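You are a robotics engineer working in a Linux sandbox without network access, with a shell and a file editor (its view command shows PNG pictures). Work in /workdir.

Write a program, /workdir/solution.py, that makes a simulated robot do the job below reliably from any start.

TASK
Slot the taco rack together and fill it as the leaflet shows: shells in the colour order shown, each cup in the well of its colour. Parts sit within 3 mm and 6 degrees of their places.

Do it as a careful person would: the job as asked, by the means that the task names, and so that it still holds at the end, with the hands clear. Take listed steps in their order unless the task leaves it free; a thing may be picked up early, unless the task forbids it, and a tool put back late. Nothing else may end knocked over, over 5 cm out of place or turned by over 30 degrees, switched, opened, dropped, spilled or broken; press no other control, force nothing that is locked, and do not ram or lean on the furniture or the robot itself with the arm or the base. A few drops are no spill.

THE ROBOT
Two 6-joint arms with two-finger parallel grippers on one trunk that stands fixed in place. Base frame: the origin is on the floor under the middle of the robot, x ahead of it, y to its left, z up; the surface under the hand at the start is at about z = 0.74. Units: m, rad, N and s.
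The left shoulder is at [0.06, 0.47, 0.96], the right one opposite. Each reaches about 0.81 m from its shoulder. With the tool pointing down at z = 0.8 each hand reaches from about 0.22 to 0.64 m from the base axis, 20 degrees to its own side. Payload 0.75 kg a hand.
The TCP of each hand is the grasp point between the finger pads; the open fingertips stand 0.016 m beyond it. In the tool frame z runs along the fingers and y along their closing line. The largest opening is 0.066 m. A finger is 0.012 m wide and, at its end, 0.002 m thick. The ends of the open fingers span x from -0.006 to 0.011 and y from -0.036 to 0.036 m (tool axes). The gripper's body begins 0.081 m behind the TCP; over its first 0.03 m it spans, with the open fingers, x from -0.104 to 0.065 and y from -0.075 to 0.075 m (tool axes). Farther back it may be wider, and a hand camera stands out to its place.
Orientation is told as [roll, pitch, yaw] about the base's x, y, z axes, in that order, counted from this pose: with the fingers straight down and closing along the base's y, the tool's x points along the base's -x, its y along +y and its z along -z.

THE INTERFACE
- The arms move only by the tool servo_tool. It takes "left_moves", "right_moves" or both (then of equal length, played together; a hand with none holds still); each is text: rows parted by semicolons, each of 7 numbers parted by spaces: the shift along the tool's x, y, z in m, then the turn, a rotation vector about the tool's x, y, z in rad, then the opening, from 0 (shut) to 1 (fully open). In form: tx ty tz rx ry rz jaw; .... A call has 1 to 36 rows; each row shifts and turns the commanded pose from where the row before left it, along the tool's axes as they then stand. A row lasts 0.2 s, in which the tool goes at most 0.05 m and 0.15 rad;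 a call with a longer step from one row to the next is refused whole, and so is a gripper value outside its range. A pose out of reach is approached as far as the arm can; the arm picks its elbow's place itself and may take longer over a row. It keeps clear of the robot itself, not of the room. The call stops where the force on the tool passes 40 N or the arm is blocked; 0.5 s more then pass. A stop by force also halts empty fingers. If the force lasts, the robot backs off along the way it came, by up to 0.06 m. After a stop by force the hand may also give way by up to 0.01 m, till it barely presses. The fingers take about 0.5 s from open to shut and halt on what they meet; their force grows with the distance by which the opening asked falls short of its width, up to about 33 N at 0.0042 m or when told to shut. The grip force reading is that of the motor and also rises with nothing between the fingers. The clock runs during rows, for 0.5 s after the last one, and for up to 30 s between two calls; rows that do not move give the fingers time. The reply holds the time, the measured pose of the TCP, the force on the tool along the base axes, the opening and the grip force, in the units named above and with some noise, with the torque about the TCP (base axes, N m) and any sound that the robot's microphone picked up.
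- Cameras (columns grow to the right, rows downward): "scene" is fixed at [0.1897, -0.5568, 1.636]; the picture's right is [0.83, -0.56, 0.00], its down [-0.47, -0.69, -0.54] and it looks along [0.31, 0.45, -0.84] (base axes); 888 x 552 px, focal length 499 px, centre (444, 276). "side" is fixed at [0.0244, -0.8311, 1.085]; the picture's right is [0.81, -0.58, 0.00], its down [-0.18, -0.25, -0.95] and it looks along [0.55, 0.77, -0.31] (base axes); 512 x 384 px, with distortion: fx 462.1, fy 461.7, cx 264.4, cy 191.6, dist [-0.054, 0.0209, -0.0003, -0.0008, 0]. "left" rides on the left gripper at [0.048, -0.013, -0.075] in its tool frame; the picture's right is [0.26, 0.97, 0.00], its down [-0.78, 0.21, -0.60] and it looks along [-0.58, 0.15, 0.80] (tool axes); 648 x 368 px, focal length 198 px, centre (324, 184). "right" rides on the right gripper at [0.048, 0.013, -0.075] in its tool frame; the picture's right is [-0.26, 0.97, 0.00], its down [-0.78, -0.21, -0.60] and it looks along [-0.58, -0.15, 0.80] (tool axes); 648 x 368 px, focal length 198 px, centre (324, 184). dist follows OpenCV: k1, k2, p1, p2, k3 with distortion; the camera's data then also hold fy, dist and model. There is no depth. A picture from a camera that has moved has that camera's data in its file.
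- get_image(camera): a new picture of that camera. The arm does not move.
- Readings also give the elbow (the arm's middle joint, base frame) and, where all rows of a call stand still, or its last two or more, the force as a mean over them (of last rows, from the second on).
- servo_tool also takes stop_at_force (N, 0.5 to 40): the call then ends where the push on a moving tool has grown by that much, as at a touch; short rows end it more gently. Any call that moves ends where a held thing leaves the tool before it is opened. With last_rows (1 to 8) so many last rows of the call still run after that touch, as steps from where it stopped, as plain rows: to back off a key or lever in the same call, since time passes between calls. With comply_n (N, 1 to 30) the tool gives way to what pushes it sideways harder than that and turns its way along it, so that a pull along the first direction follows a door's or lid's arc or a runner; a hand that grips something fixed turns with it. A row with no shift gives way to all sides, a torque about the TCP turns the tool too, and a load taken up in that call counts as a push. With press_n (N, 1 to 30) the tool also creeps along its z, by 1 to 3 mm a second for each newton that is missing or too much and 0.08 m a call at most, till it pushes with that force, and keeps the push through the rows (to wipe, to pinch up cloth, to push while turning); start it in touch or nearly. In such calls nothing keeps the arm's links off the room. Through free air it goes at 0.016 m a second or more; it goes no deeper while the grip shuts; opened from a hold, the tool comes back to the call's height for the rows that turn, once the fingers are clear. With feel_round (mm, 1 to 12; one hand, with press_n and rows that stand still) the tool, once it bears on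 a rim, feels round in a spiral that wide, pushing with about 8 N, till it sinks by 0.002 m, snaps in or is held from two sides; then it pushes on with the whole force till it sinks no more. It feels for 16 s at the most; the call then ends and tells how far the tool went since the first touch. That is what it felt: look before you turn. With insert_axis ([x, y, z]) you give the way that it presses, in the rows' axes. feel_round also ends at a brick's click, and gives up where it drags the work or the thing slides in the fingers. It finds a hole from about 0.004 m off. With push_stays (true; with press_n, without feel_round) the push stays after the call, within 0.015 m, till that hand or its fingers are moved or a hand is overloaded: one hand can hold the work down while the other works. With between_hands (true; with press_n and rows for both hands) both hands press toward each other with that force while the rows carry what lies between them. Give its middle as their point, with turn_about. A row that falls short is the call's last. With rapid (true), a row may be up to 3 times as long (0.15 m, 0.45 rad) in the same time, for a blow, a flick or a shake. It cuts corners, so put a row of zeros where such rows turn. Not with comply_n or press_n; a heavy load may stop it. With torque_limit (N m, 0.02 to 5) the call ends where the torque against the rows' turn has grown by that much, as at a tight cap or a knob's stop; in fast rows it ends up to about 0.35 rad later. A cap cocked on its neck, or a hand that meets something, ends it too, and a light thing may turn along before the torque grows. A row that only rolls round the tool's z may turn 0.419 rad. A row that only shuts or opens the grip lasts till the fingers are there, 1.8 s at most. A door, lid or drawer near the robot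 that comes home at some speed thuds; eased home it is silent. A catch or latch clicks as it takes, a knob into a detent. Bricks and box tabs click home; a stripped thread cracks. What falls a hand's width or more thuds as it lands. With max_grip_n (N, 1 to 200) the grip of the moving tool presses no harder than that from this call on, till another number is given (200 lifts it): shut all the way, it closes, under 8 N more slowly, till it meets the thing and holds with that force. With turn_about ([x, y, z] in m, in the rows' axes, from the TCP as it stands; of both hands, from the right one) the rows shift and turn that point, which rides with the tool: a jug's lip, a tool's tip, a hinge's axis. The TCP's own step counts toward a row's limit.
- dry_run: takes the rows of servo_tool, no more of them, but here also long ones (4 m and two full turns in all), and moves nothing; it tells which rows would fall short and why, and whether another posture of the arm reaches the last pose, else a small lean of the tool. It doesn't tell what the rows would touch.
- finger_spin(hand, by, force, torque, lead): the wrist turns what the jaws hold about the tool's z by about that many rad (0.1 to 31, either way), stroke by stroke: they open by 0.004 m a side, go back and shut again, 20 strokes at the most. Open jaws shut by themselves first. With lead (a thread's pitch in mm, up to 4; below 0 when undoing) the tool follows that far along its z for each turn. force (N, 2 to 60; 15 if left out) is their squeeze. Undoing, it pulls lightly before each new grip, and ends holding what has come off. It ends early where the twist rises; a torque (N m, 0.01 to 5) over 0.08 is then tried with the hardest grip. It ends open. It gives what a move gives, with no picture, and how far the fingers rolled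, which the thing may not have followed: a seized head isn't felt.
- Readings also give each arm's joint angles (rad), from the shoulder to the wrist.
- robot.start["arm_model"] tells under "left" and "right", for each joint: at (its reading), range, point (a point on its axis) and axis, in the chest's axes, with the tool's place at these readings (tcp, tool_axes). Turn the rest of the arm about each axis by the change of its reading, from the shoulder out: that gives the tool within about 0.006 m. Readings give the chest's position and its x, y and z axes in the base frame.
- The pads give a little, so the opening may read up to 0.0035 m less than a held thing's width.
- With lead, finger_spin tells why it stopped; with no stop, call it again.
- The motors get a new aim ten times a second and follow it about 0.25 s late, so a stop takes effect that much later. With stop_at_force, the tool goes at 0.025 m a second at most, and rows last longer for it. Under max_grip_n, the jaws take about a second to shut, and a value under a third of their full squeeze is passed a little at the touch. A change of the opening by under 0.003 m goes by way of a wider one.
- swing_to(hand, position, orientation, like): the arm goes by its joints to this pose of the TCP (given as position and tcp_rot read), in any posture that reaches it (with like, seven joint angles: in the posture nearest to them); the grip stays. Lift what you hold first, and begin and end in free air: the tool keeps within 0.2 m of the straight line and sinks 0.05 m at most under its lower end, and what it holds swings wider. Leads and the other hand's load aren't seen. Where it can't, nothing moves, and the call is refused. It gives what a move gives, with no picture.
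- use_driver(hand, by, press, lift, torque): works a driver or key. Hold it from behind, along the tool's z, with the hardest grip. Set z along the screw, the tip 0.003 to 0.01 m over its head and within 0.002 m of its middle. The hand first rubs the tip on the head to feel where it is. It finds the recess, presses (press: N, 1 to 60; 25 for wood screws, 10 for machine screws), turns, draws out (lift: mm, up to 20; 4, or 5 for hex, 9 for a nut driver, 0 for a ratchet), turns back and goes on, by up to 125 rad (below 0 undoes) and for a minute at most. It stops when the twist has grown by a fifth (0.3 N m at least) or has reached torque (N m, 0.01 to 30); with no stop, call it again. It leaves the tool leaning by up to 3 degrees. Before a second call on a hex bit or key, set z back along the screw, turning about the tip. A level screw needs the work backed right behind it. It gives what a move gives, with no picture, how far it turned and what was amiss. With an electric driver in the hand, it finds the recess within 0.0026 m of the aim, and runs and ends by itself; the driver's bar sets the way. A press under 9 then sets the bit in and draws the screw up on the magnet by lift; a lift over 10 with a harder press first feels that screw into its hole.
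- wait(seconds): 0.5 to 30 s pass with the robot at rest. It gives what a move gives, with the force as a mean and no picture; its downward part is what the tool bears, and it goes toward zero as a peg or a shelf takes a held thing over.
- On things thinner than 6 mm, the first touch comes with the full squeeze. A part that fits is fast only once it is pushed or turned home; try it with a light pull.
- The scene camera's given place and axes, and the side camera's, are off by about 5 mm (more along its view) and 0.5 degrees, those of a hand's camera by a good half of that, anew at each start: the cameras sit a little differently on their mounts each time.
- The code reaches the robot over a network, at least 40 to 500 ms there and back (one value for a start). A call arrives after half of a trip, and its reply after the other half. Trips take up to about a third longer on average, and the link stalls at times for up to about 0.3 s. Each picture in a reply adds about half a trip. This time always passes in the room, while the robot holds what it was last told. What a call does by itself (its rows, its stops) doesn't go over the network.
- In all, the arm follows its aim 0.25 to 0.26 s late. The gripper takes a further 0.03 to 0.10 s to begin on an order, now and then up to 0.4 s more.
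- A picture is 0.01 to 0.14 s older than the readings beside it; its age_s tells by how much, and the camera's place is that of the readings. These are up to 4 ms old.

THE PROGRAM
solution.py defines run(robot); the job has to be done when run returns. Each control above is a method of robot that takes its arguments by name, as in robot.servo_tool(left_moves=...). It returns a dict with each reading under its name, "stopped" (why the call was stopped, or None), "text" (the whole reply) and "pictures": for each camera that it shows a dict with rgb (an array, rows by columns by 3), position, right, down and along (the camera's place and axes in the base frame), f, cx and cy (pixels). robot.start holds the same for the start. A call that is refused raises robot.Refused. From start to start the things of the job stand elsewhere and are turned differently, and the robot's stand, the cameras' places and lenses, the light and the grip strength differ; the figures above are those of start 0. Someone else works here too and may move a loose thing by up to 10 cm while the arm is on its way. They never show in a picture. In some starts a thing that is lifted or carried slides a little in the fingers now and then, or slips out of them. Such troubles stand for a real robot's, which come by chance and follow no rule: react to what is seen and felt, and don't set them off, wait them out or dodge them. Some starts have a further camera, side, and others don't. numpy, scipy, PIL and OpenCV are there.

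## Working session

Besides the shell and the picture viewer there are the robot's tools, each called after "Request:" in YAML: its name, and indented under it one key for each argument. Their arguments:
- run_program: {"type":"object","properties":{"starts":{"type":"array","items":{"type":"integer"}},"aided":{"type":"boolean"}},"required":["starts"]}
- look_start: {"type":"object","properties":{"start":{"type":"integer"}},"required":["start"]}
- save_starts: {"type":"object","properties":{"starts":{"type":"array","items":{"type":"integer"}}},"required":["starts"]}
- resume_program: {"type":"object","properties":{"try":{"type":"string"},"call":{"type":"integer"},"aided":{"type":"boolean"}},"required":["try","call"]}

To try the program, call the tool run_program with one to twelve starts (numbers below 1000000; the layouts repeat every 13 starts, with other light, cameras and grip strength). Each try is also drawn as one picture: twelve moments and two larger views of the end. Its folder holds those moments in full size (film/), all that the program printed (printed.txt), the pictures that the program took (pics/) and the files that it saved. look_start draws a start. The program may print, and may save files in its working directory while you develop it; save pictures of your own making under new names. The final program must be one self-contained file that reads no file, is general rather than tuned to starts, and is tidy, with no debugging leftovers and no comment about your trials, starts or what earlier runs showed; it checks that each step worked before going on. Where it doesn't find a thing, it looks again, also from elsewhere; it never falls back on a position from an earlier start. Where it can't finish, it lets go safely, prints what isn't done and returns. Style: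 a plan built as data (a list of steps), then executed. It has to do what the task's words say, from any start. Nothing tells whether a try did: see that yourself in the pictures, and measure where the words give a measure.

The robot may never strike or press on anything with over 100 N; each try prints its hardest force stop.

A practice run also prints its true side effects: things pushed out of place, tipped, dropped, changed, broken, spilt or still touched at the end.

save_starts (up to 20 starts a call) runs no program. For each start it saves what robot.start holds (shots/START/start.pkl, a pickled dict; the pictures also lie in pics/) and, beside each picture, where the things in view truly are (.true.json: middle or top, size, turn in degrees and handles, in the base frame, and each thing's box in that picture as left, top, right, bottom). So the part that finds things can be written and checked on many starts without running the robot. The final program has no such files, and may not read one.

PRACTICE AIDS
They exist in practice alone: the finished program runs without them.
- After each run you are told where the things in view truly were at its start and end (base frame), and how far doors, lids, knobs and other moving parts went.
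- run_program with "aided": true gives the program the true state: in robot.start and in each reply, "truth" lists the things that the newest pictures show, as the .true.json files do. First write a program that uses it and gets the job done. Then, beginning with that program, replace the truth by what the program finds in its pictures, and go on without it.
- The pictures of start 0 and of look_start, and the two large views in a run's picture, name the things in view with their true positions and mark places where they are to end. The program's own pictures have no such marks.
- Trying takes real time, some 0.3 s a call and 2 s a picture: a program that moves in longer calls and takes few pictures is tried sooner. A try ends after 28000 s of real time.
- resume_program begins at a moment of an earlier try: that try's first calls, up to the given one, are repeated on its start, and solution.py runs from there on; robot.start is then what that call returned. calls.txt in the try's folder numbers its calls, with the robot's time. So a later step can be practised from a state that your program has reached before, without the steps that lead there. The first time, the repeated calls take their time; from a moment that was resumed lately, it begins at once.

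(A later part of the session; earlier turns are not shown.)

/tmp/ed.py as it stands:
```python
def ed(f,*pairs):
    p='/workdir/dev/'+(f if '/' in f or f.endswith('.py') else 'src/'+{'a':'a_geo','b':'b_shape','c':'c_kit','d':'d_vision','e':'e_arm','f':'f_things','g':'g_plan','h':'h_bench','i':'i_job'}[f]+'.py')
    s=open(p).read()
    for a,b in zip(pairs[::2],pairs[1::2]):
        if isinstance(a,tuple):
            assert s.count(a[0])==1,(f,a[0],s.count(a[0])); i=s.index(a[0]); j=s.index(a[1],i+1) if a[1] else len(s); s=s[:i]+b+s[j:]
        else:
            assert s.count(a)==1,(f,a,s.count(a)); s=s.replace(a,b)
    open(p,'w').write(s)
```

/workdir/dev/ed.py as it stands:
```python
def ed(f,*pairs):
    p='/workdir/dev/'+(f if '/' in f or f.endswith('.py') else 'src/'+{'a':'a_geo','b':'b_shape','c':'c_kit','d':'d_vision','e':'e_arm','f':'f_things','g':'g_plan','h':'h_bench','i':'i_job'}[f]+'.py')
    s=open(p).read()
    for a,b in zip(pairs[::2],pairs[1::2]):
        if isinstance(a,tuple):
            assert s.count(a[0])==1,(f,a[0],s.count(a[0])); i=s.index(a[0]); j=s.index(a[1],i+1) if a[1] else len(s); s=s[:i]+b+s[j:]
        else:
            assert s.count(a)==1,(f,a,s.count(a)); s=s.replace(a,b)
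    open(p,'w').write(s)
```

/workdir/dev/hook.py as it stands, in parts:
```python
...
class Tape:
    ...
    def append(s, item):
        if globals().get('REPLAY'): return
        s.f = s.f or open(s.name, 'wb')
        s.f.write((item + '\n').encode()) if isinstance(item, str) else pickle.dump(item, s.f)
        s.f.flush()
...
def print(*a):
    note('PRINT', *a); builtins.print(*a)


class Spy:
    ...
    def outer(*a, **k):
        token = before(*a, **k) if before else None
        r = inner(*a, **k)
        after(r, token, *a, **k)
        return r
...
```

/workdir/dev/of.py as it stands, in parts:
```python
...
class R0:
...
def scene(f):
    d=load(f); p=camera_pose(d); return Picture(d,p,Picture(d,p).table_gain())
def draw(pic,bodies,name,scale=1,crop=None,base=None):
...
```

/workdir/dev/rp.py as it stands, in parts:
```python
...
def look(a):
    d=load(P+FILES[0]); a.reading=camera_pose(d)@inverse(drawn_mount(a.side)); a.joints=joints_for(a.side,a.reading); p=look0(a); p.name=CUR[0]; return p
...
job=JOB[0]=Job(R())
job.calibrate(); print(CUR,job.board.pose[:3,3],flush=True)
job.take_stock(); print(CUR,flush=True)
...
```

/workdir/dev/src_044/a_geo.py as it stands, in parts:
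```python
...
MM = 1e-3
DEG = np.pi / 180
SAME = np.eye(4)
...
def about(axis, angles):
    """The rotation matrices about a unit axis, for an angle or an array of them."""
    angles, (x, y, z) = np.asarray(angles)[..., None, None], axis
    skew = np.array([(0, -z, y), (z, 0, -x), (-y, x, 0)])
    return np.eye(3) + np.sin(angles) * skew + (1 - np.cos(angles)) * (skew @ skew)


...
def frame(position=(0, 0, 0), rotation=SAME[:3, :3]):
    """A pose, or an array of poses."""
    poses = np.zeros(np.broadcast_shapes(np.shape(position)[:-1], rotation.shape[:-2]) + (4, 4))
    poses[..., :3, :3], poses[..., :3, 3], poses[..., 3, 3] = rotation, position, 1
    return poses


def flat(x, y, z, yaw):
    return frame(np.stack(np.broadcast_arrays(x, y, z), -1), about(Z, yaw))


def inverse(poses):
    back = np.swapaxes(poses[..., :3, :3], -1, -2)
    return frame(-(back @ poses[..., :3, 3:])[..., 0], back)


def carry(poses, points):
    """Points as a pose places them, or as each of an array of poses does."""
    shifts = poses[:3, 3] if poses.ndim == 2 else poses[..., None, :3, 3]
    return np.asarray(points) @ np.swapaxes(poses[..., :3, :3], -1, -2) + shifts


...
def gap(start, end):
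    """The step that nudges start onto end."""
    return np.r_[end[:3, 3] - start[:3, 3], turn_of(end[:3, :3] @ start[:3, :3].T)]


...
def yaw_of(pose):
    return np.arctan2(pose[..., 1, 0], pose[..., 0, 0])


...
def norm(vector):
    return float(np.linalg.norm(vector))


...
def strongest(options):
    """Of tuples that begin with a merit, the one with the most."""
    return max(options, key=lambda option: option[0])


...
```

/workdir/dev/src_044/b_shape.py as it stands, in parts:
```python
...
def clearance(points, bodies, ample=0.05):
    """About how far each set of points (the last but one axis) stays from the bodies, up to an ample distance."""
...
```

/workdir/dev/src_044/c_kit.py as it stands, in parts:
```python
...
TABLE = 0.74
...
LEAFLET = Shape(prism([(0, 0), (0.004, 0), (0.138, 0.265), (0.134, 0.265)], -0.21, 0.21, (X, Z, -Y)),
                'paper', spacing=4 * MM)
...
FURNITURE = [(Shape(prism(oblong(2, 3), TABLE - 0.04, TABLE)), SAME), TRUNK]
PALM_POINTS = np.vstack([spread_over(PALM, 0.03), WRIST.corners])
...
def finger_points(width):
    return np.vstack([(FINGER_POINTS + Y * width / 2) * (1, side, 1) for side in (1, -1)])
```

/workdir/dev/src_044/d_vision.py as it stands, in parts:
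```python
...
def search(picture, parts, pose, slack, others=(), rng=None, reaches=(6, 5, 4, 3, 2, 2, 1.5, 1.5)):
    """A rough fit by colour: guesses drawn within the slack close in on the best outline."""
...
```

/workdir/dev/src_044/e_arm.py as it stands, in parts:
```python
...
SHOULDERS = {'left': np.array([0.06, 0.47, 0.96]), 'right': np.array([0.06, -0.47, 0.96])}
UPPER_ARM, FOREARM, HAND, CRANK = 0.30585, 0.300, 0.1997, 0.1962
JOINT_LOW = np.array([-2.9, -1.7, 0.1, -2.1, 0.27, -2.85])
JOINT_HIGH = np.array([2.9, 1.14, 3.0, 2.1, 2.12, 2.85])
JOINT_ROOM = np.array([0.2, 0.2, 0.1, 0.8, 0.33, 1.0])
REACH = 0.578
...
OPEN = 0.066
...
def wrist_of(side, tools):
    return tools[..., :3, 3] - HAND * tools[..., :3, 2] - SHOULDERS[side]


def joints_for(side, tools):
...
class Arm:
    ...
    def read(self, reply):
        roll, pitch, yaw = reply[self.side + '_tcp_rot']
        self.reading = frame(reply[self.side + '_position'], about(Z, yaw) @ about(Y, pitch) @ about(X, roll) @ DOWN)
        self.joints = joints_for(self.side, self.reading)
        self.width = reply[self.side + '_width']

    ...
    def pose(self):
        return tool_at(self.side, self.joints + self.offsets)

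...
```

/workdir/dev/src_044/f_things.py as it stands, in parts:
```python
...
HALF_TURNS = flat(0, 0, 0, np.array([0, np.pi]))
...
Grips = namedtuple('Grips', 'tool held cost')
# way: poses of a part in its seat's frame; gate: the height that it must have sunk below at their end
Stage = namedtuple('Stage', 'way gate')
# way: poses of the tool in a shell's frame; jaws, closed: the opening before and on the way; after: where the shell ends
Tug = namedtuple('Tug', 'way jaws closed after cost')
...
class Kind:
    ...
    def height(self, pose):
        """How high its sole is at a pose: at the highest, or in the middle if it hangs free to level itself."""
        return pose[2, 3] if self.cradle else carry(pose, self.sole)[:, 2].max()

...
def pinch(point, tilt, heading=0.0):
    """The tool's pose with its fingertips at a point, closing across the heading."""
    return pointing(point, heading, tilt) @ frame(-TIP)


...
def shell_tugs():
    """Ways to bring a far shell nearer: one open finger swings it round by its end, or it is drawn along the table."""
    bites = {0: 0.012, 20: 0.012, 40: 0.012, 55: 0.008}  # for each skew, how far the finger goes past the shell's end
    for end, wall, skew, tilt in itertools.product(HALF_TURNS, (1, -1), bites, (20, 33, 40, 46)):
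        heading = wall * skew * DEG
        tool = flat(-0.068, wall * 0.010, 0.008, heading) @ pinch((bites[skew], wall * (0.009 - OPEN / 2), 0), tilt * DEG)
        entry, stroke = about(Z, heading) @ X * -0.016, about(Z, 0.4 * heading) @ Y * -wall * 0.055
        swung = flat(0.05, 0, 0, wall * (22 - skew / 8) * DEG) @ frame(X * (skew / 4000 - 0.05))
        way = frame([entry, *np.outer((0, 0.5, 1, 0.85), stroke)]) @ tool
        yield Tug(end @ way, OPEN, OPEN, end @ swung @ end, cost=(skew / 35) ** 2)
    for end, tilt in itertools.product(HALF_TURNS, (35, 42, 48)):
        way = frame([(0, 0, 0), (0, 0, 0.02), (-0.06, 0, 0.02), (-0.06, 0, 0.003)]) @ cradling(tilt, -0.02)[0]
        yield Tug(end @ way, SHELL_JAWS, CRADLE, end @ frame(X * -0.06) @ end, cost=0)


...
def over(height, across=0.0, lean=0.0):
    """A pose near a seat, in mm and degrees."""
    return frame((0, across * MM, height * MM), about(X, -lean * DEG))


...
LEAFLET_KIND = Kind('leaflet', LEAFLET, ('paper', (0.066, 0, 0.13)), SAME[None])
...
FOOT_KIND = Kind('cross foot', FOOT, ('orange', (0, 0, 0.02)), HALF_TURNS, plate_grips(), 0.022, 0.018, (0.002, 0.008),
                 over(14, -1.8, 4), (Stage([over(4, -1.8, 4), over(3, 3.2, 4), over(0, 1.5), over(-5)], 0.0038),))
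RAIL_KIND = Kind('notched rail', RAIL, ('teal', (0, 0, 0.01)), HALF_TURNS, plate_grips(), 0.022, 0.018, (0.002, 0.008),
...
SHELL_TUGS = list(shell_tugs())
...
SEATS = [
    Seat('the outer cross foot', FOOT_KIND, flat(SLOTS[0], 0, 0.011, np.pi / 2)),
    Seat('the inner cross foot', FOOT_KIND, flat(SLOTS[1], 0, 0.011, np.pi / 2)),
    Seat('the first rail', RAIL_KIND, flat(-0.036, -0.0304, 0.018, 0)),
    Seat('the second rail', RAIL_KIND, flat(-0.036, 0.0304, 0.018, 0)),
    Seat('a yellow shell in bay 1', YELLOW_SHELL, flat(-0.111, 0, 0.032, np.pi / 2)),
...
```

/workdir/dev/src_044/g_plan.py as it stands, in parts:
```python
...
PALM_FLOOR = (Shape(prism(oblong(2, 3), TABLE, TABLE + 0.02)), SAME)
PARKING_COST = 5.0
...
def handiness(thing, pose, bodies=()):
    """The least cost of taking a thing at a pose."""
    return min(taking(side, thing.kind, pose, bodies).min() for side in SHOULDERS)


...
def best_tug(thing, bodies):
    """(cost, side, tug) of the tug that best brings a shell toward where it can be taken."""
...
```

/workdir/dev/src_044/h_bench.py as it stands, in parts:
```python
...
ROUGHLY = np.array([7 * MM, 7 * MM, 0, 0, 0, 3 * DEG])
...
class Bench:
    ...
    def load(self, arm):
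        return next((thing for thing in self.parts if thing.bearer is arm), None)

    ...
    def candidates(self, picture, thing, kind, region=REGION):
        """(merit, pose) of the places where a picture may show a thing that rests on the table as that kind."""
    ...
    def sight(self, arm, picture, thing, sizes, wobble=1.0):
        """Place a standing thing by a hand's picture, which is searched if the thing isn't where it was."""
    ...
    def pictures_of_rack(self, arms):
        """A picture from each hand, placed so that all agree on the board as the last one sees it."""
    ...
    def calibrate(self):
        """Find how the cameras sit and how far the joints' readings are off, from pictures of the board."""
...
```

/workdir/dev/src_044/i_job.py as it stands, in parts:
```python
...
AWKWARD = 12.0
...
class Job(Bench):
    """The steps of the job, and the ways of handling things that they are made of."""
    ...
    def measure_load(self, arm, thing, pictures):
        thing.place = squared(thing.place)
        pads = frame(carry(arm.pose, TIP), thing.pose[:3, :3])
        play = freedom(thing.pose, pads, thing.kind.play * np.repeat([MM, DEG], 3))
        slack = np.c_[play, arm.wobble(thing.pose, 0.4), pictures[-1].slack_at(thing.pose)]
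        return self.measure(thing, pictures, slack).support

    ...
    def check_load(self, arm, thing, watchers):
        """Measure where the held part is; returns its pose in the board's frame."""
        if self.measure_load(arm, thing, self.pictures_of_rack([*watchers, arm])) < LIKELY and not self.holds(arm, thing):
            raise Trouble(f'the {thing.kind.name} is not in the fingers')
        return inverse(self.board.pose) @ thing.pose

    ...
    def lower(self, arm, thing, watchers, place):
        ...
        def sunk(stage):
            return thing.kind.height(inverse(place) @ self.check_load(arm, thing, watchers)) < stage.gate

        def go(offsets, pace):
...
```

```bash
cd /workdir/dev; export OMP_NUM_THREADS=1 OPENBLAS_NUM_THREADS=1; cat > rq.py <<'EOF'
sys_=__import__('sys'); sys_.argv=['x','044_start241']
exec(open('/workdir/dev/rp.py').read().split("job.calibrate()")[0])
d=pickle.load(open('rp.pkl','rb'))
for s,a in job.arms.items(): vars(a).update(d['arms'][s])
for t,p in zip(job.things,d['things']): t.place,t.lost=p,False
Lf,Rt=job.arms['left'],job.arms['right']; Lf.width=Rt.width=OPEN
def at(n):
    while int(FILES[0][:3])<n: FILES.pop(0)
at(75); job.board.place=flat(.416,.044,TABLE,7*DEG); 
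job.sight(Lf,Lf.look(),job.board,ROUGHLY); print('board',job.board.pose[:3,3]*1e3,yaw_of(job.board.pose)/DEG)
th=job.parts[0]; Lf.width=.0045; at(86); pic=Lf.look(); best=[]
for g in FOOT_KIND.grips.held:
    th.place,th.bearer=inverse(g),Lf; best.append((job.measure_load(Lf,th,[pic]),th.place))
print([round(b[0],2) for b in best]); th.place=strongest(best)[1]
seat=SEATS[0]; at(90); Rt.look(); ims=[]
a0=job.anchor
def anchor(arm,p):
    f=a0(arm,p); print('   anchor',p.name,f and (round(f.support,2),f.count,(gap(SAME,inverse(job.board.pose)@f.pose)*np.repeat([1e3,1/DEG],3)).round(1),np.linalg.norm(f.slack[:3],axis=1)*1e3)); return f
job.anchor=anchor
for k in range(3):
    pics=job.pictures_of_rack([Rt,Lf]); before=th.place
    show=lambda: min(((gap(SAME,inverse(job.board.pose@seat.place@tw)@th.pose)*np.repeat([1e3,1/DEG],3)).round(1) for tw in HALF_TURNS),key=lambda g:abs(g[5]))
    print('prior',show(),'board z',job.board.pose[2,3],'thing z',th.pose[2,3]); s=job.measure_load(Lf,th,pics); print(pics[1].name,s,show(),'height',FOOT_KIND.height(inverse(job.board.pose@seat.place)@th.pose)*1e3)
    B=[job.board.body,th.body]
    ims+=[draw(pics[0],B,None,3,(250,0,450,170)),draw(pics[1],B,None,3,(250,0,450,170))]
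cv2.imwrite('v/a.png',np.vstack([np.hstack(ims[0::2]),np.hstack(ims[1::2])]))
EOF
python rq.py
```

```text
board [410.36  44.6  740.53] 7.10939069410725
[0.72, 0.75, 0.78, 0.63, 0.52, 0.52, 0.51]
   anchor 091_right.png (0.99, 106, array([-0.5, -0. , -0.8,  0.1,  0.1,  0.1]), array([0.74, 0.7 , 1.37]))
   anchor 092_left.png (0.98, 252, array([-0.6,  0. , -0.5,  0.2,  0.1,  0.2]), array([0.23, 0.15, 0.21]))
prior [-2.  -2.2 27.9 -4.2  0.2  0.1] board z 0.7400367189763812 thing z 0.7790083022088187
092_left.png 0.975609756097561 [-2.8 -2.  28.  -3.3  0.1  0.1] height 28.205875551581645
   anchor 094_right.png (0.98, 98, array([-0.3, -0.1, -0.3, -0.1,  0. , -0. ]), array([0.75, 0.86, 1.38]))
   anchor 095_left.png (0.98, 200, array([-0.1,  0.3,  0. , -0. , -0.1, -0. ]), array([0.23, 0.16, 0.22]))
prior [ 0.6 -1.3 16.  -3.6 -0.2  0.1] board z 0.7400464557276633 thing z 0.7669191003276946
095_left.png 0.8831168831168831 [ 0.4 -1.9 10.5 -4.6 -0.5 -0.4] height 11.130657252168632
   anchor 097_right.png (1.0, 61, array([ 0.1, -0.5, -0.2, -0.1,  0.1, -0.1]), array([0.76, 1.14, 1.4 ]))
   anchor 098_left.png (0.95, 257, array([ 0.4, -0.4, -0.1, -0. , -0. , -0. ]), array([0.1 , 0.18, 0.2 ]))
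prior [ 0.8  3.5  1.2  0.  -0.3  0.1] board z 0.7399240572686497 thing z 0.7520094261976068
098_left.png 0.813953488372093 [ 0.6  3.8  0.8  0.2 -0.1  0.5] height 0.8990848755336326
```

View /workdir/dev/v/a.png

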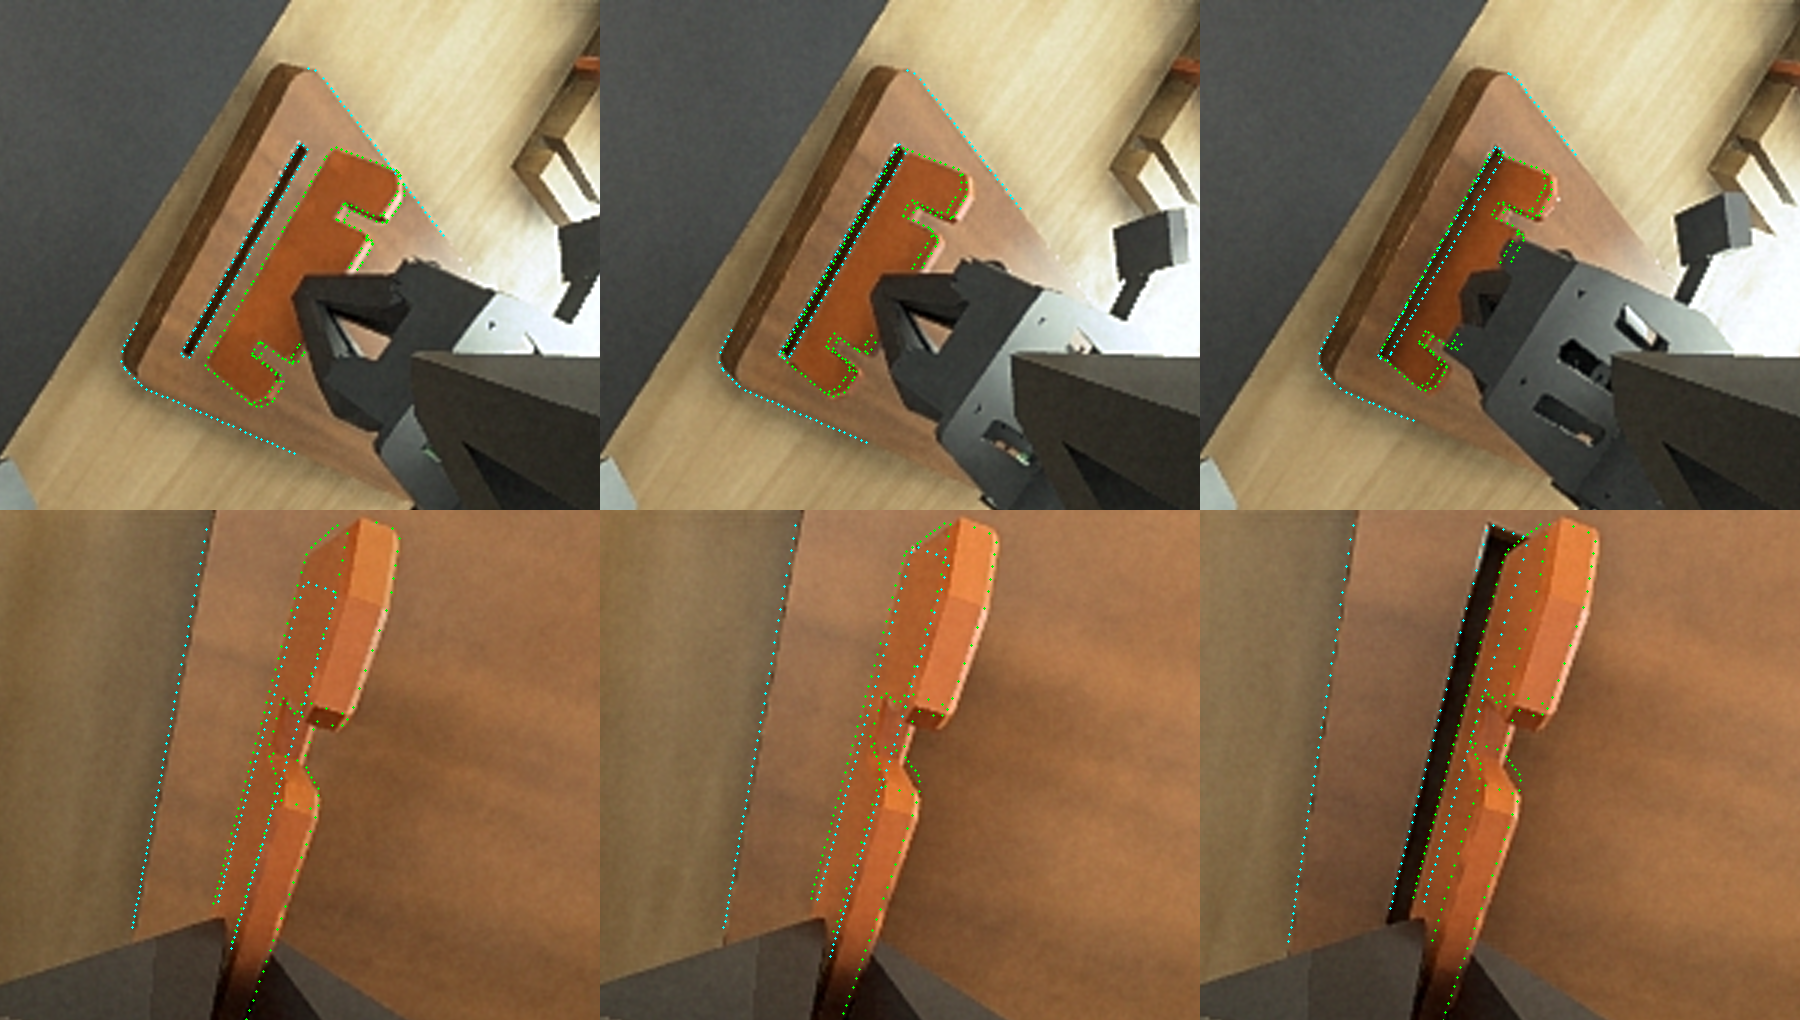

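```bash
cd /workdir/dev; export OMP_NUM_THREADS=1 OPENBLAS_NUM_THREADS=1; python - <<'EOF'
import glob,re,numpy as np
R=[]
for f in sorted(glob.glob('/workdir/runs/0[2-4]*/notes.txt')):
    last=None
    for l in open(f):
        if 'meas' in l: last=l
        if 'lowered True' in l and last and 'cross foot' in last:
            m=re.search(r'seat \[([^\]]*)\]\[([^\]]*)\]',last)
            if m: R.append(np.array((m[1]+' '+m[2]).split(),float))
R=np.array(R); np.set_printoptions(precision=1,suppress=True,linewidth=200); print(len(R)); print(np.sort(abs(R[:,1]))[::-1][:25]); print(np.percentile(R,[0,5,50,95,100],axis=0))
EOF
sed -n 1,95p src/g_plan.py; grep -n -B2 -A22 "^def strain" src/e_arm.py
```

```text
74
[1.6 1.5 1.5 1.5 1.4 1.4 1.4 1.4 1.4 1.3 1.3 1.3 1.3 1.3 1.3 1.3 1.2 1.2 1.2 1.2 1.2 1.2 1.1 1.1 1.1]
[[-2.1 -1.5 -3.2 -0.9 -2.7 -1.5]
 [-0.7 -1.4 -2.4 -0.8 -2.  -0.5]
 [ 0.6  0.3 -0.9  0.1  0.   0.1]
 [ 1.6  1.3  1.9  1.1  0.8  1.4]
 [ 1.8  1.6  2.5  1.7  1.   1.8]]


# ---------------------------------------------------------------- planning

PALM_FLOOR = (Shape(prism(oblong(2, 3), TABLE, TABLE + 0.02)), SAME)
PARKING_COST = 5.0
REGRIP_COST = 3.0
HAUL_COST = 9.0
HAUL_STEPS = 14

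Choice = namedtuple('Choice', 'cost side grip tool')
Haul = namedtuple('Haul', 'cost way side pinch steps in_the_way')


def nearness(tools, jaws, bodies):
    """The cost of how near the hand comes to the bodies at tool poses."""
    return (crowding(clearance(carry(tools, finger_points(jaws)), bodies), 0, 6 * MM)
            + crowding(clearance(carry(tools, PALM_POINTS), [*bodies, PALM_FLOOR]), 6 * MM, 22 * MM))


def awkwardness(side, tools, jaws=OPEN, bodies=()):
    """The cost of working at tool poses: the arm's strain there and just above, and the hand's nearness to the bodies."""
    every = tools.reshape(-1, 4, 4)
    costs = np.zeros(len(every))
    for batch in batches(np.arange(len(every)), 3000):
        costs[batch] = strain(side, every[batch])
        able = batch[np.isfinite(costs[batch])]
        costs[able] += strain(side, raised(every[able], 0.05)) / 3
        if bodies:
            costs[able] += nearness(every[able], jaws, bodies)
    return costs.reshape(tools.shape[:-2])


def taking(side, kind, poses, bodies=()):
    """The cost of taking a thing at poses, for each twin and grip."""
    tools = poses[..., None, None, :, :] @ (kind.twins[:, None] @ kind.grips.tool)
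    return awkwardness(side, tools, kind.jaws, bodies) + kind.grips.cost


def leaving(side, kind, poses, bodies=(), neighbours=()):
    """The least cost of leaving a thing at poses, for each grip; neighbours are bodies in the thing's own frame.

    It weighs more than taking, as the hand needs room to make up for how the thing sits in it.
    """
    grips = kind.twins[:, None] @ kind.grips.held
    costs = awkwardness(side, poses[..., None, None, :, :] @ grips, kind.release, bodies)
    if neighbours:
        costs += nearness(STANDING @ grips, kind.release, [(shape, STANDING @ place) for shape, place in neighbours])
    return 1.5 * costs.min(-2)


def best_carry(kind, start, end, bodies):
    """The arm and the grip that best take a thing from one pose to another."""
    choices = []
    for side in SHOULDERS:
        costs = taking(side, kind, start, bodies) + leaving(side, kind, end, bodies)
        twin, grip = np.unravel_index(costs.argmin(), costs.shape)
        choices.append(Choice(costs.min(), side, grip, kind.twins[twin] @ kind.grips.tool[grip]))
    return min(choices, key=lambda choice: choice.cost)


def best_end(kind, start, ends, bodies):
    """Of several poses, the one that a thing is best taken to, even if it can't be taken there straight from its start."""
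    costs = [np.minimum(taking(side, kind, start, bodies).min(0), 30) + leaving(side, kind, ends, bodies) for side in SHOULDERS]
    return ends[np.min(costs, axis=(0, 2)).argmin()]


def handiness(thing, pose, bodies=()):
    """The least cost of taking a thing at a pose."""
    return min(taking(side, thing.kind, pose, bodies).min() for side in SHOULDERS)


def best_stopover(kind, start, end, poses, bodies):
    """(cost, pose) of the best of the poses to put a thing down at on its way; it may change hands there.

    With no end given, it is only to be out of the way and easy to take again.
    """
    fetching = {side: taking(side, kind, start, bodies).min(0) for side in SHOULDERS}
    setting = {side: leaving(side, kind, end, bodies) if end is not None else 0 for side in SHOULDERS}

    def costs(poses, bodies):
        return (np.min([(fetching[side] + leaving(side, kind, poses, bodies)).min(-1) for side in SHOULDERS], 0)
                + np.min([(taking(side, kind, poses, bodies).min(-2) + setting[side]).min(-1) for side in SHOULDERS], 0)
                + 5 * np.linalg.norm(poses[:, :3, 3] - start[:3, 3], axis=1))

    hopes, best = costs(poses, ()), (np.inf, None)
    for batch in np.array_split(np.argsort(hopes), len(poses) // 12 + 1)[:20]:
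        if not len(batch) or hopes[batch[0]] >= best[0]:
            break
        best = cheapest([best, *zip(costs(poses[batch], bodies), poses[batch])])
    return best


def remoteness(kind, pose):
    """How far the nearer arm must stretch to take a thing with the fingers tilted most."""
47-
48-
49:def strain(side, tools, spare=0.0):
50-    """How awkward poses are for the arm; endless where it can't take them, even with the spare share of its margins."""
51-    stretch = np.linalg.norm(wrist_of(side, tools), axis=-1)
52-    costs, near = np.full(stretch.shape, np.inf), stretch < REACH + 0.01 * spare
53-    joints = joints_for(side, tools[near])
54-    rooms = np.minimum(joints - JOINT_LOW, JOINT_HIGH - joints)
55-    off_trunk = np.maximum(tools[near][:, 0, 3] - NEAREST, tools[near][:, 2, 3] - LEDGE)
56-    costs[near] = (crowding(REACH - stretch[near], -0.01 * spare, 0.03) + crowding(off_trunk, -0.01 * spare, 0.02)
57-                   + crowding(rooms, -0.07 * spare, JOINT_ROOM).sum(-1))
58-    return costs
59-
60-
61-def smooth(side, poses):
62-    """Whether the arm can go through the poses with no joint having to jump."""
63-    return abs(np.diff(joints_for(side, np.array(poses)), axis=0)).max(initial=0) < 0.4
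64-
65-
66-def within_reach(side, tool):
67-    """The pose, drawn toward the shoulder as far as the arm's length asks."""
68-    wrist = wrist_of(side, tool)
69-    over = norm(wrist[:2]) - np.sqrt(max((REACH - MM) ** 2 - wrist[2] ** 2, 0))
70-    return frame(np.r_[-unit(wrist[:2]) * max(over, 0), 0]) @ tool
71-
```

View /workdir/runs/044_start240/film.png

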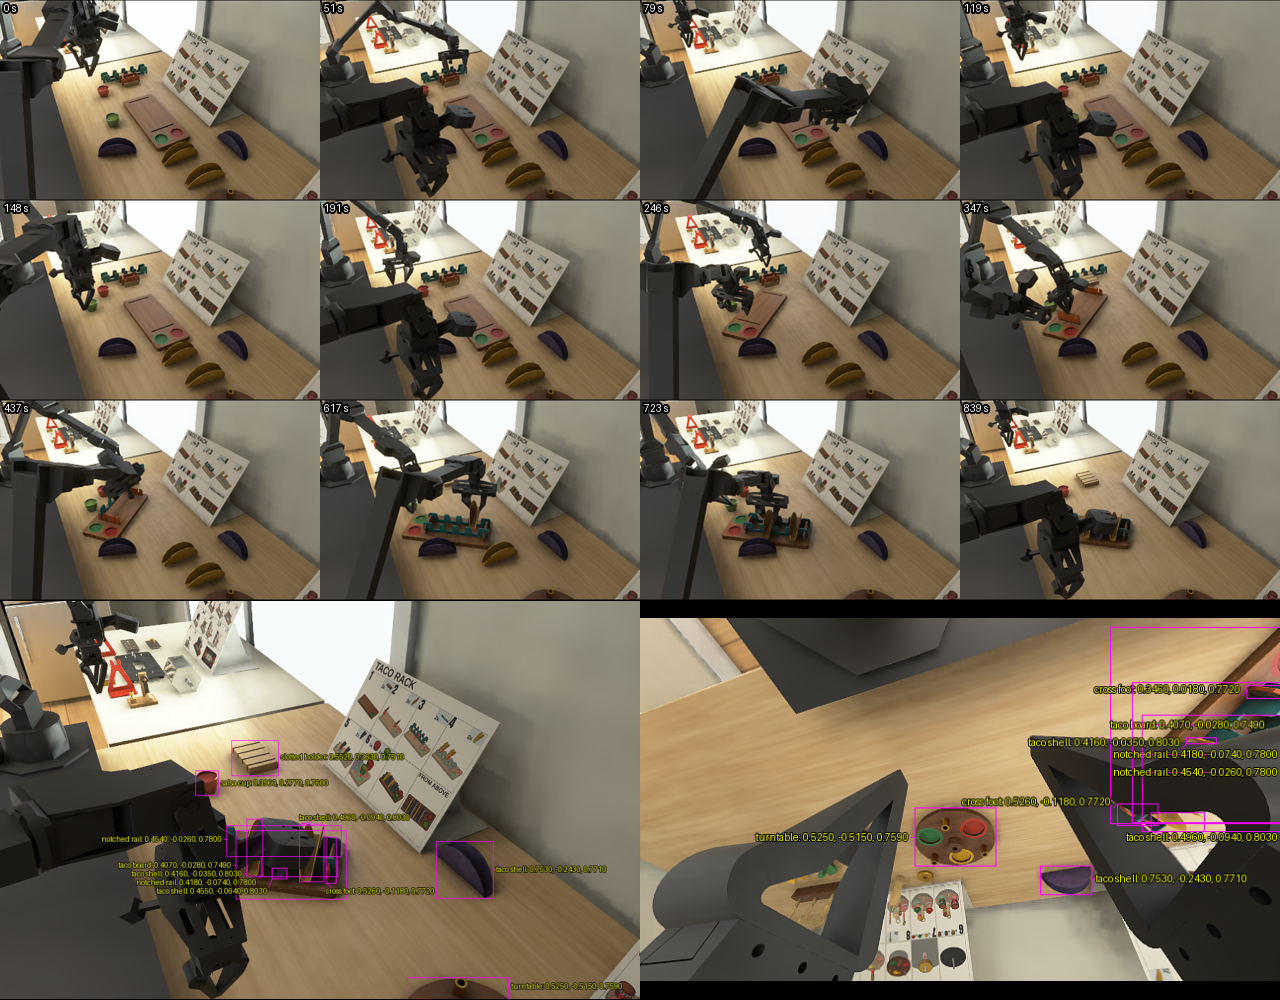

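```bash
cd /workdir/dev; export OMP_NUM_THREADS=1 OPENBLAS_NUM_THREADS=1; python - <<'EOF'
exec(open('ed.py').read())
ed('f', """# way: poses of a part in its seat's frame; gate: the height that it must have sunk below at their end
Stage = namedtuple('Stage', 'way gate')""", """# way: poses of a part in its seat's frame; gate, aside: how high and how far to the side it may be at their end
Stage = namedtuple('Stage', 'way gate aside', defaults=[np.inf])""",
"""                 over(14, -1.8, 4), (Stage([over(4, -1.8, 4), over(3, 3.2, 4), over(0, 1.5), over(-5)], 0.0038),))""",
"""                 over(14, -1.8, 4), (Stage([over(4, -1.8, 4), over(3, 3.2, 4), over(0, 1.5), over(-5)], 0.0038, 0.0022),))""")
ed('i', """            return thing.kind.height(inverse(place) @ self.check_load(arm, thing, watchers)) < stage.gate
""", """            seen = inverse(place) @ self.check_load(arm, thing, watchers)
            return thing.kind.height(seen) < stage.gate and abs(seen[1, 3]) < stage.aside
""")
EOF
cat > fs.py <<'EOF'
exec(open('/workdir/dev/of.py').read())
print(REACH,HAND,SHOULDERS)
sc=scene('/workdir/runs/044_start240/pics/000_scene.png'); job=Job(R0)
lf=strongest(job.candidates(sc,job.bystanders[1],LEAFLET_KIND)); print('leaflet',lf[0],lf[1][:3,3],yaw_of(lf[1])/DEG)
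th=job.parts[6]; th.lost=False
for pos in ((.753,-.243,91),(.748,-.243,91),(.74,-.26,91),(.714,-.289,93)):
  th.place=flat(*pos[:2],TABLE,pos[2]*DEG)
  for B in (FURNITURE,FURNITURE+[(LEAFLET,lf[1])]):
    print(pos,len(B),best_tug(th,B)[0])
th.place=flat(.753,-.243,TABLE,91*DEG); out=[]
for k,t in enumerate(SHELL_TUGS):
    W=th.pose@t.way; over=np.linalg.norm(wrist_of('right',W),axis=-1)-REACH; J=joints_for('right',W); room=np.minimum(J-JOINT_LOW,JOINT_HIGH-J).min()
    out.append((over.max()*1e3,k,np.arccos(-t.way[0][2,2])/DEG,t.cost,room,clearance(carry(W,PALM_POINTS),[PALM_FLOOR]).min()*1e3,clearance(carry(W,PALM_POINTS),[(LEAFLET,lf[1])]).min()*1e3,clearance(carry(W,finger_points(OPEN)),[(LEAFLET,lf[1])]).min()*1e3))
print(np.array(sorted(out)[:8]))
EOF
python fs.py
```

```text
0.578 0.1997 {'left': array([0.06, 0.47, 0.96]), 'right': array([ 0.06, -0.47,  0.96])}
leaflet 0.5021436818267526 [0.7  0.04 0.74] 0.870559825527473
(0.753, -0.243, 91) 2 inf
(0.753, -0.243, 91) 3 inf
(0.748, -0.243, 91) 2 inf
(0.748, -0.243, 91) 3 inf
(0.74, -0.26, 91) 2 39.85955702494165
(0.74, -0.26, 91) 3 41.26048933601869
(0.714, -0.289, 93) 2 29.339113909995127
(0.714, -0.289, 93) 3 29.339113909995127
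[[ 6.42 31.   46.    2.47 -0.08  9.74 50.   50.  ]
 [19.88 30.   40.    2.47 -0.15 21.3  44.68 50.  ]
 [26.1  27.   46.    1.31 -0.26  9.74 50.   50.  ]
 [36.64 26.   40.    1.31 -0.31 21.3  50.   50.  ]
 [38.05 29.   33.    2.47 -0.28 34.33 33.85 50.  ]
 [51.21 25.   33.    1.31 -0.28 34.33 49.45 50.  ]
 [61.77 23.   46.    0.33 -0.33  9.74 50.   50.  ]
 [66.94 22.   40.    0.33 -0.31 21.3  50.   50.  ]]
```

```bash
cd /workdir/dev; export OMP_NUM_THREADS=1 OPENBLAS_NUM_THREADS=1; python - <<'EOF'
exec(open('ed.py').read())
ed('f', ("    for end, wall, skew, tilt in itertools.product(HALF_TURNS, (1, -1), bites, (20, 33, 40, 46)):", "    for end, tilt in itertools.product(HALF_TURNS, (35, 42, 48)):"),
'''    lifts = {20: 0, 33: 0, 40: 0, 46: 0, 50: 5, 53: 10}  # for each tilt, by how many mm the palm's room raises the finger
    for end, wall, skew, tilt in itertools.product(HALF_TURNS, (1, -1), bites, lifts):
        heading = wall * skew * DEG
        corner = flat(-0.068, wall * 0.010, 0.008 + lifts[tilt] * MM, heading)
        tool = corner @ pinch((bites[skew], wall * (0.009 - OPEN / 2), 0), tilt * DEG)
        entry, stroke = about(Z, heading) @ X * -0.016, about(Z, 0.4 * heading) @ Y * -wall * 0.055
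        swung = flat(0.05, 0, 0, wall * (22 - skew / 8) * DEG) @ frame(X * (skew / 4000 - 0.05))
        way = frame([entry, *np.outer((0, 0.5, 1, 0.85), stroke)]) @ tool
        yield Tug(end @ way, OPEN, OPEN, end @ swung @ end, cost=(skew / 35) ** 2 + 2 * lifts[tilt])
''')
EOF
cat >> fs.py <<'EOF'
for pos in ((.753,-.243,91),(.748,-.243,91),(.758,-.243,91),(.714,-.289,93),(.671,-.513,100),(.74,-.412,156)):
    th.place=flat(*pos[:2],TABLE,pos[2]*DEG); r=[]
    for _ in range(7):
        h=handiness(th,th.pose,FURNITURE)
        if h<AWKWARD: break
        c,s,t=best_tug(th,FURNITURE)
        if not c+PARKING_COST<h: break
        r.append((round(float(c)),round(np.arccos(-t.way[0][2,2])/DEG))); th.place=th.pose@t.after
    print(pos,r,h)
EOF
python fs.py | tail -23; grep -n -A3 "^def crowding" src/*.py
```

```text
leaflet 0.5021436818267526 [0.7  0.04 0.74] 0.870559825527473
(0.753, -0.243, 91) 2 inf
(0.753, -0.243, 91) 3 inf
(0.748, -0.243, 91) 2 inf
(0.748, -0.243, 91) 3 inf
(0.74, -0.26, 91) 2 39.85955702494165
(0.74, -0.26, 91) 3 41.26048933601869
(0.714, -0.289, 93) 2 29.339113909995127
(0.714, -0.289, 93) 3 29.339113909995127
[[-7.74 47.   53.   22.47 -0.02  5.96 50.   50.  ]
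 [-1.92 46.   50.   12.47 -0.04  6.89 50.   50.  ]
 [ 6.42 45.   46.    2.47 -0.08  9.74 50.   50.  ]
 [15.1  41.   53.   21.31 -0.15  5.96 50.   50.  ]
 [19.61 40.   50.   11.31 -0.18  6.89 50.   50.  ]
 [19.88 44.   40.    2.47 -0.15 21.3  44.68 50.  ]
 [26.1  39.   46.    1.31 -0.26  9.74 50.   50.  ]
 [36.64 38.   40.    1.31 -0.31 21.3  50.   50.  ]]
(0.753, -0.243, 91) [] inf
(0.748, -0.243, 91) [] inf
(0.758, -0.243, 91) [] inf
(0.714, -0.289, 93) [(29, 40), (11, 40)] 9.686341210967981
(0.671, -0.513, 100) [(3, 33)] 2.119952832319576
(0.74, -0.412, 156) [] 9.140993213558001
src/a_geo.py:154:def crowding(room, least, ample):
src/a_geo.py-155-    """A cost that sets in below ample room, rises steeply toward the least, and is endless beyond that."""
src/a_geo.py-156-    share = np.clip((room - least) / (ample - least), 0, 1)
src/a_geo.py-157-    return np.where(room < least, np.inf, 3 * (1 - share) ** 2 / (share + 0.2))
```

```bash
cd /workdir/dev; export OMP_NUM_THREADS=1 OPENBLAS_NUM_THREADS=1; cat > fs2.py <<'EOF'
exec(open('/workdir/dev/of.py').read())
print(JOINT_LOW,JOINT_HIGH,JOINT_ROOM)
P=flat(.753,-.243,TABLE,91*DEG)
for k in (45,46,47): print(joints_for('right',P@SHELL_TUGS[k].way))
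EOF
python fs2.py; sed -n 1,47p src/e_arm.py
```

```text
[-2.9  -1.7   0.1  -2.1   0.27 -2.85] [2.9  1.14 3.   2.1  2.12 2.85] [0.2  0.2  0.1  0.8  0.33 1.  ]
[[ 0.15  1.14  0.89  0.77  0.5  -1.05]
 [ 0.16  1.22  0.73  0.67  0.55 -0.93]
 [ 0.19  1.1   0.97  0.8   0.44 -1.07]
 [ 0.21  1.02  1.15  0.96  0.36 -1.22]
 [ 0.21  1.04  1.1   0.91  0.38 -1.17]]
[[ 0.14  1.12  0.96  0.99  0.44 -1.27]
 [ 0.15  1.18  0.83  0.87  0.48 -1.13]
 [ 0.18  1.08  1.04  1.05  0.39 -1.32]
 [ 0.21  1.    1.21  1.27  0.33 -1.53]
 [ 0.2   1.02  1.16  1.2   0.35 -1.47]]
[[ 0.14  1.1   1.01  1.18  0.42 -1.46]
 [ 0.15  1.16  0.89  1.05  0.44 -1.3 ]
 [ 0.17  1.06  1.09  1.27  0.38 -1.53]
 [ 0.2   0.99  1.25  1.51  0.34 -1.77]
 [ 0.19  1.01  1.2   1.43  0.35 -1.7 ]]


# ---------------------------------------------------------------- the arms

SHOULDERS = {'left': np.array([0.06, 0.47, 0.96]), 'right': np.array([0.06, -0.47, 0.96])}
UPPER_ARM, FOREARM, HAND, CRANK = 0.30585, 0.300, 0.1997, 0.1962
JOINT_LOW = np.array([-2.9, -1.7, 0.1, -2.1, 0.27, -2.85])
JOINT_HIGH = np.array([2.9, 1.14, 3.0, 2.1, 2.12, 2.85])
JOINT_ROOM = np.array([0.2, 0.2, 0.1, 0.8, 0.33, 1.0])
REACH = 0.578
NEAREST, LEDGE = 0.222, 0.865  # the least x of the TCP while it is below the trunk's ledge
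OPEN = 0.066
DOWN = np.diag([-1.0, 1.0, -1.0])
WIND_UP = np.array([5, 14, 8, 6, 6, 6]) * 1e-3
BIAS_LIMITS = np.array([0.015] * 3 + [0.03] * 3)
OFFSET_SIZES = np.array([0.02, 0.015, 0.015, 0.04, 0.04, 0.08])


class Trouble(Exception):
    """Something did not go as it should."""


def links_at(side, joints):
    """The poses of the upper arm, the forearm and the tool, each with z along it."""
    upper = frame(SHOULDERS[side], about(Z, joints[0]) @ about(Y, joints[1] + CRANK))
    fore = upper @ frame(Z * UPPER_ARM, about(Y, joints[2] - CRANK))
    hand = fore @ frame(Z * FOREARM, about(Z, joints[3]) @ about(Y, joints[4]) @ about(Z, joints[5]))
    return upper, fore, hand @ frame(Z * HAND)


def tool_at(side, joints):
    return links_at(side, joints)[2]


def wrist_of(side, tools):
    return tools[..., :3, 3] - HAND * tools[..., :3, 2] - SHOULDERS[side]


def joints_for(side, tools):
    x, y, z = np.moveaxis(wrist_of(side, tools), -1, 0)
    bend = np.arccos(np.clip((x * x + y * y + z * z - UPPER_ARM ** 2 - FOREARM ** 2) / (2 * UPPER_ARM * FOREARM), -1, 1))
    swing = np.arctan2(y, x)
    lift = np.arctan2(np.hypot(x, y), z) - np.arctan2(FOREARM * np.sin(bend), UPPER_ARM + FOREARM * np.cos(bend))
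    hand = about(Y, -lift - bend) @ about(Z, -swing) @ tools[..., :3, :3]
    return np.stack([swing, lift - CRANK, bend + CRANK, np.arctan2(hand[..., 1, 2], hand[..., 0, 2]),
                     np.arccos(np.clip(hand[..., 2, 2], -1, 1)), np.arctan2(hand[..., 2, 1], -hand[..., 2, 0])], -1)
```

```bash
cd /workdir/dev; python - <<'EOF'
exec(open('ed.py').read())
old=open('src_044/f_things.py').read()
a=old.index("    for end, wall, skew, tilt in itertools.product(HALF_TURNS, (1, -1), bites, (20, 33, 40, 46)):"); b=old.index("    for end, tilt in itertools.product(HALF_TURNS, (35, 42, 48)):")
ed('f', ("    lifts = {20: 0,", "    for end, tilt in itertools.product(HALF_TURNS, (35, 42, 48)):"), old[a:b])
EOF
./build.sh final; diff final_044.py ../solution.py; cp ../solution.py final_045.py; cd ..; python -c "
import runpy; g=runpy.run_path('solution.py'); print(len(g['PLAN']), g['FOOT_KIND'].stages[0][1:], g['RAIL_KIND'].stages[0][1:])"
```

```text
2404 ../solution.py
1081,1082c1081,1082
< # way: poses of a part in its seat's frame; gate: the height that it must have sunk below at their end
< Stage = namedtuple('Stage', 'way gate')
---
> # way: poses of a part in its seat's frame; gate, aside: how high and how far to the side it may be at their end
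> Stage = namedtuple('Stage', 'way gate aside', defaults=[np.inf])
1258c1258
<                  over(14, -1.8, 4), (Stage([over(4, -1.8, 4), over(3, 3.2, 4), over(0, 1.5), over(-5)], 0.0038),))
---
>                  over(14, -1.8, 4), (Stage([over(4, -1.8, 4), over(3, 3.2, 4), over(0, 1.5), over(-5)], 0.0038, 0.0022),))
2264c2264,2265
<             return thing.kind.height(inverse(place) @ self.check_load(arm, thing, watchers)) < stage.gate
---
>             seen = inverse(place) @ self.check_load(arm, thing, watchers)
>             return thing.kind.height(seen) < stage.gate and abs(seen[1, 3]) < stage.aside
26 (0.0038, 0.0022) (0.03, inf)
```

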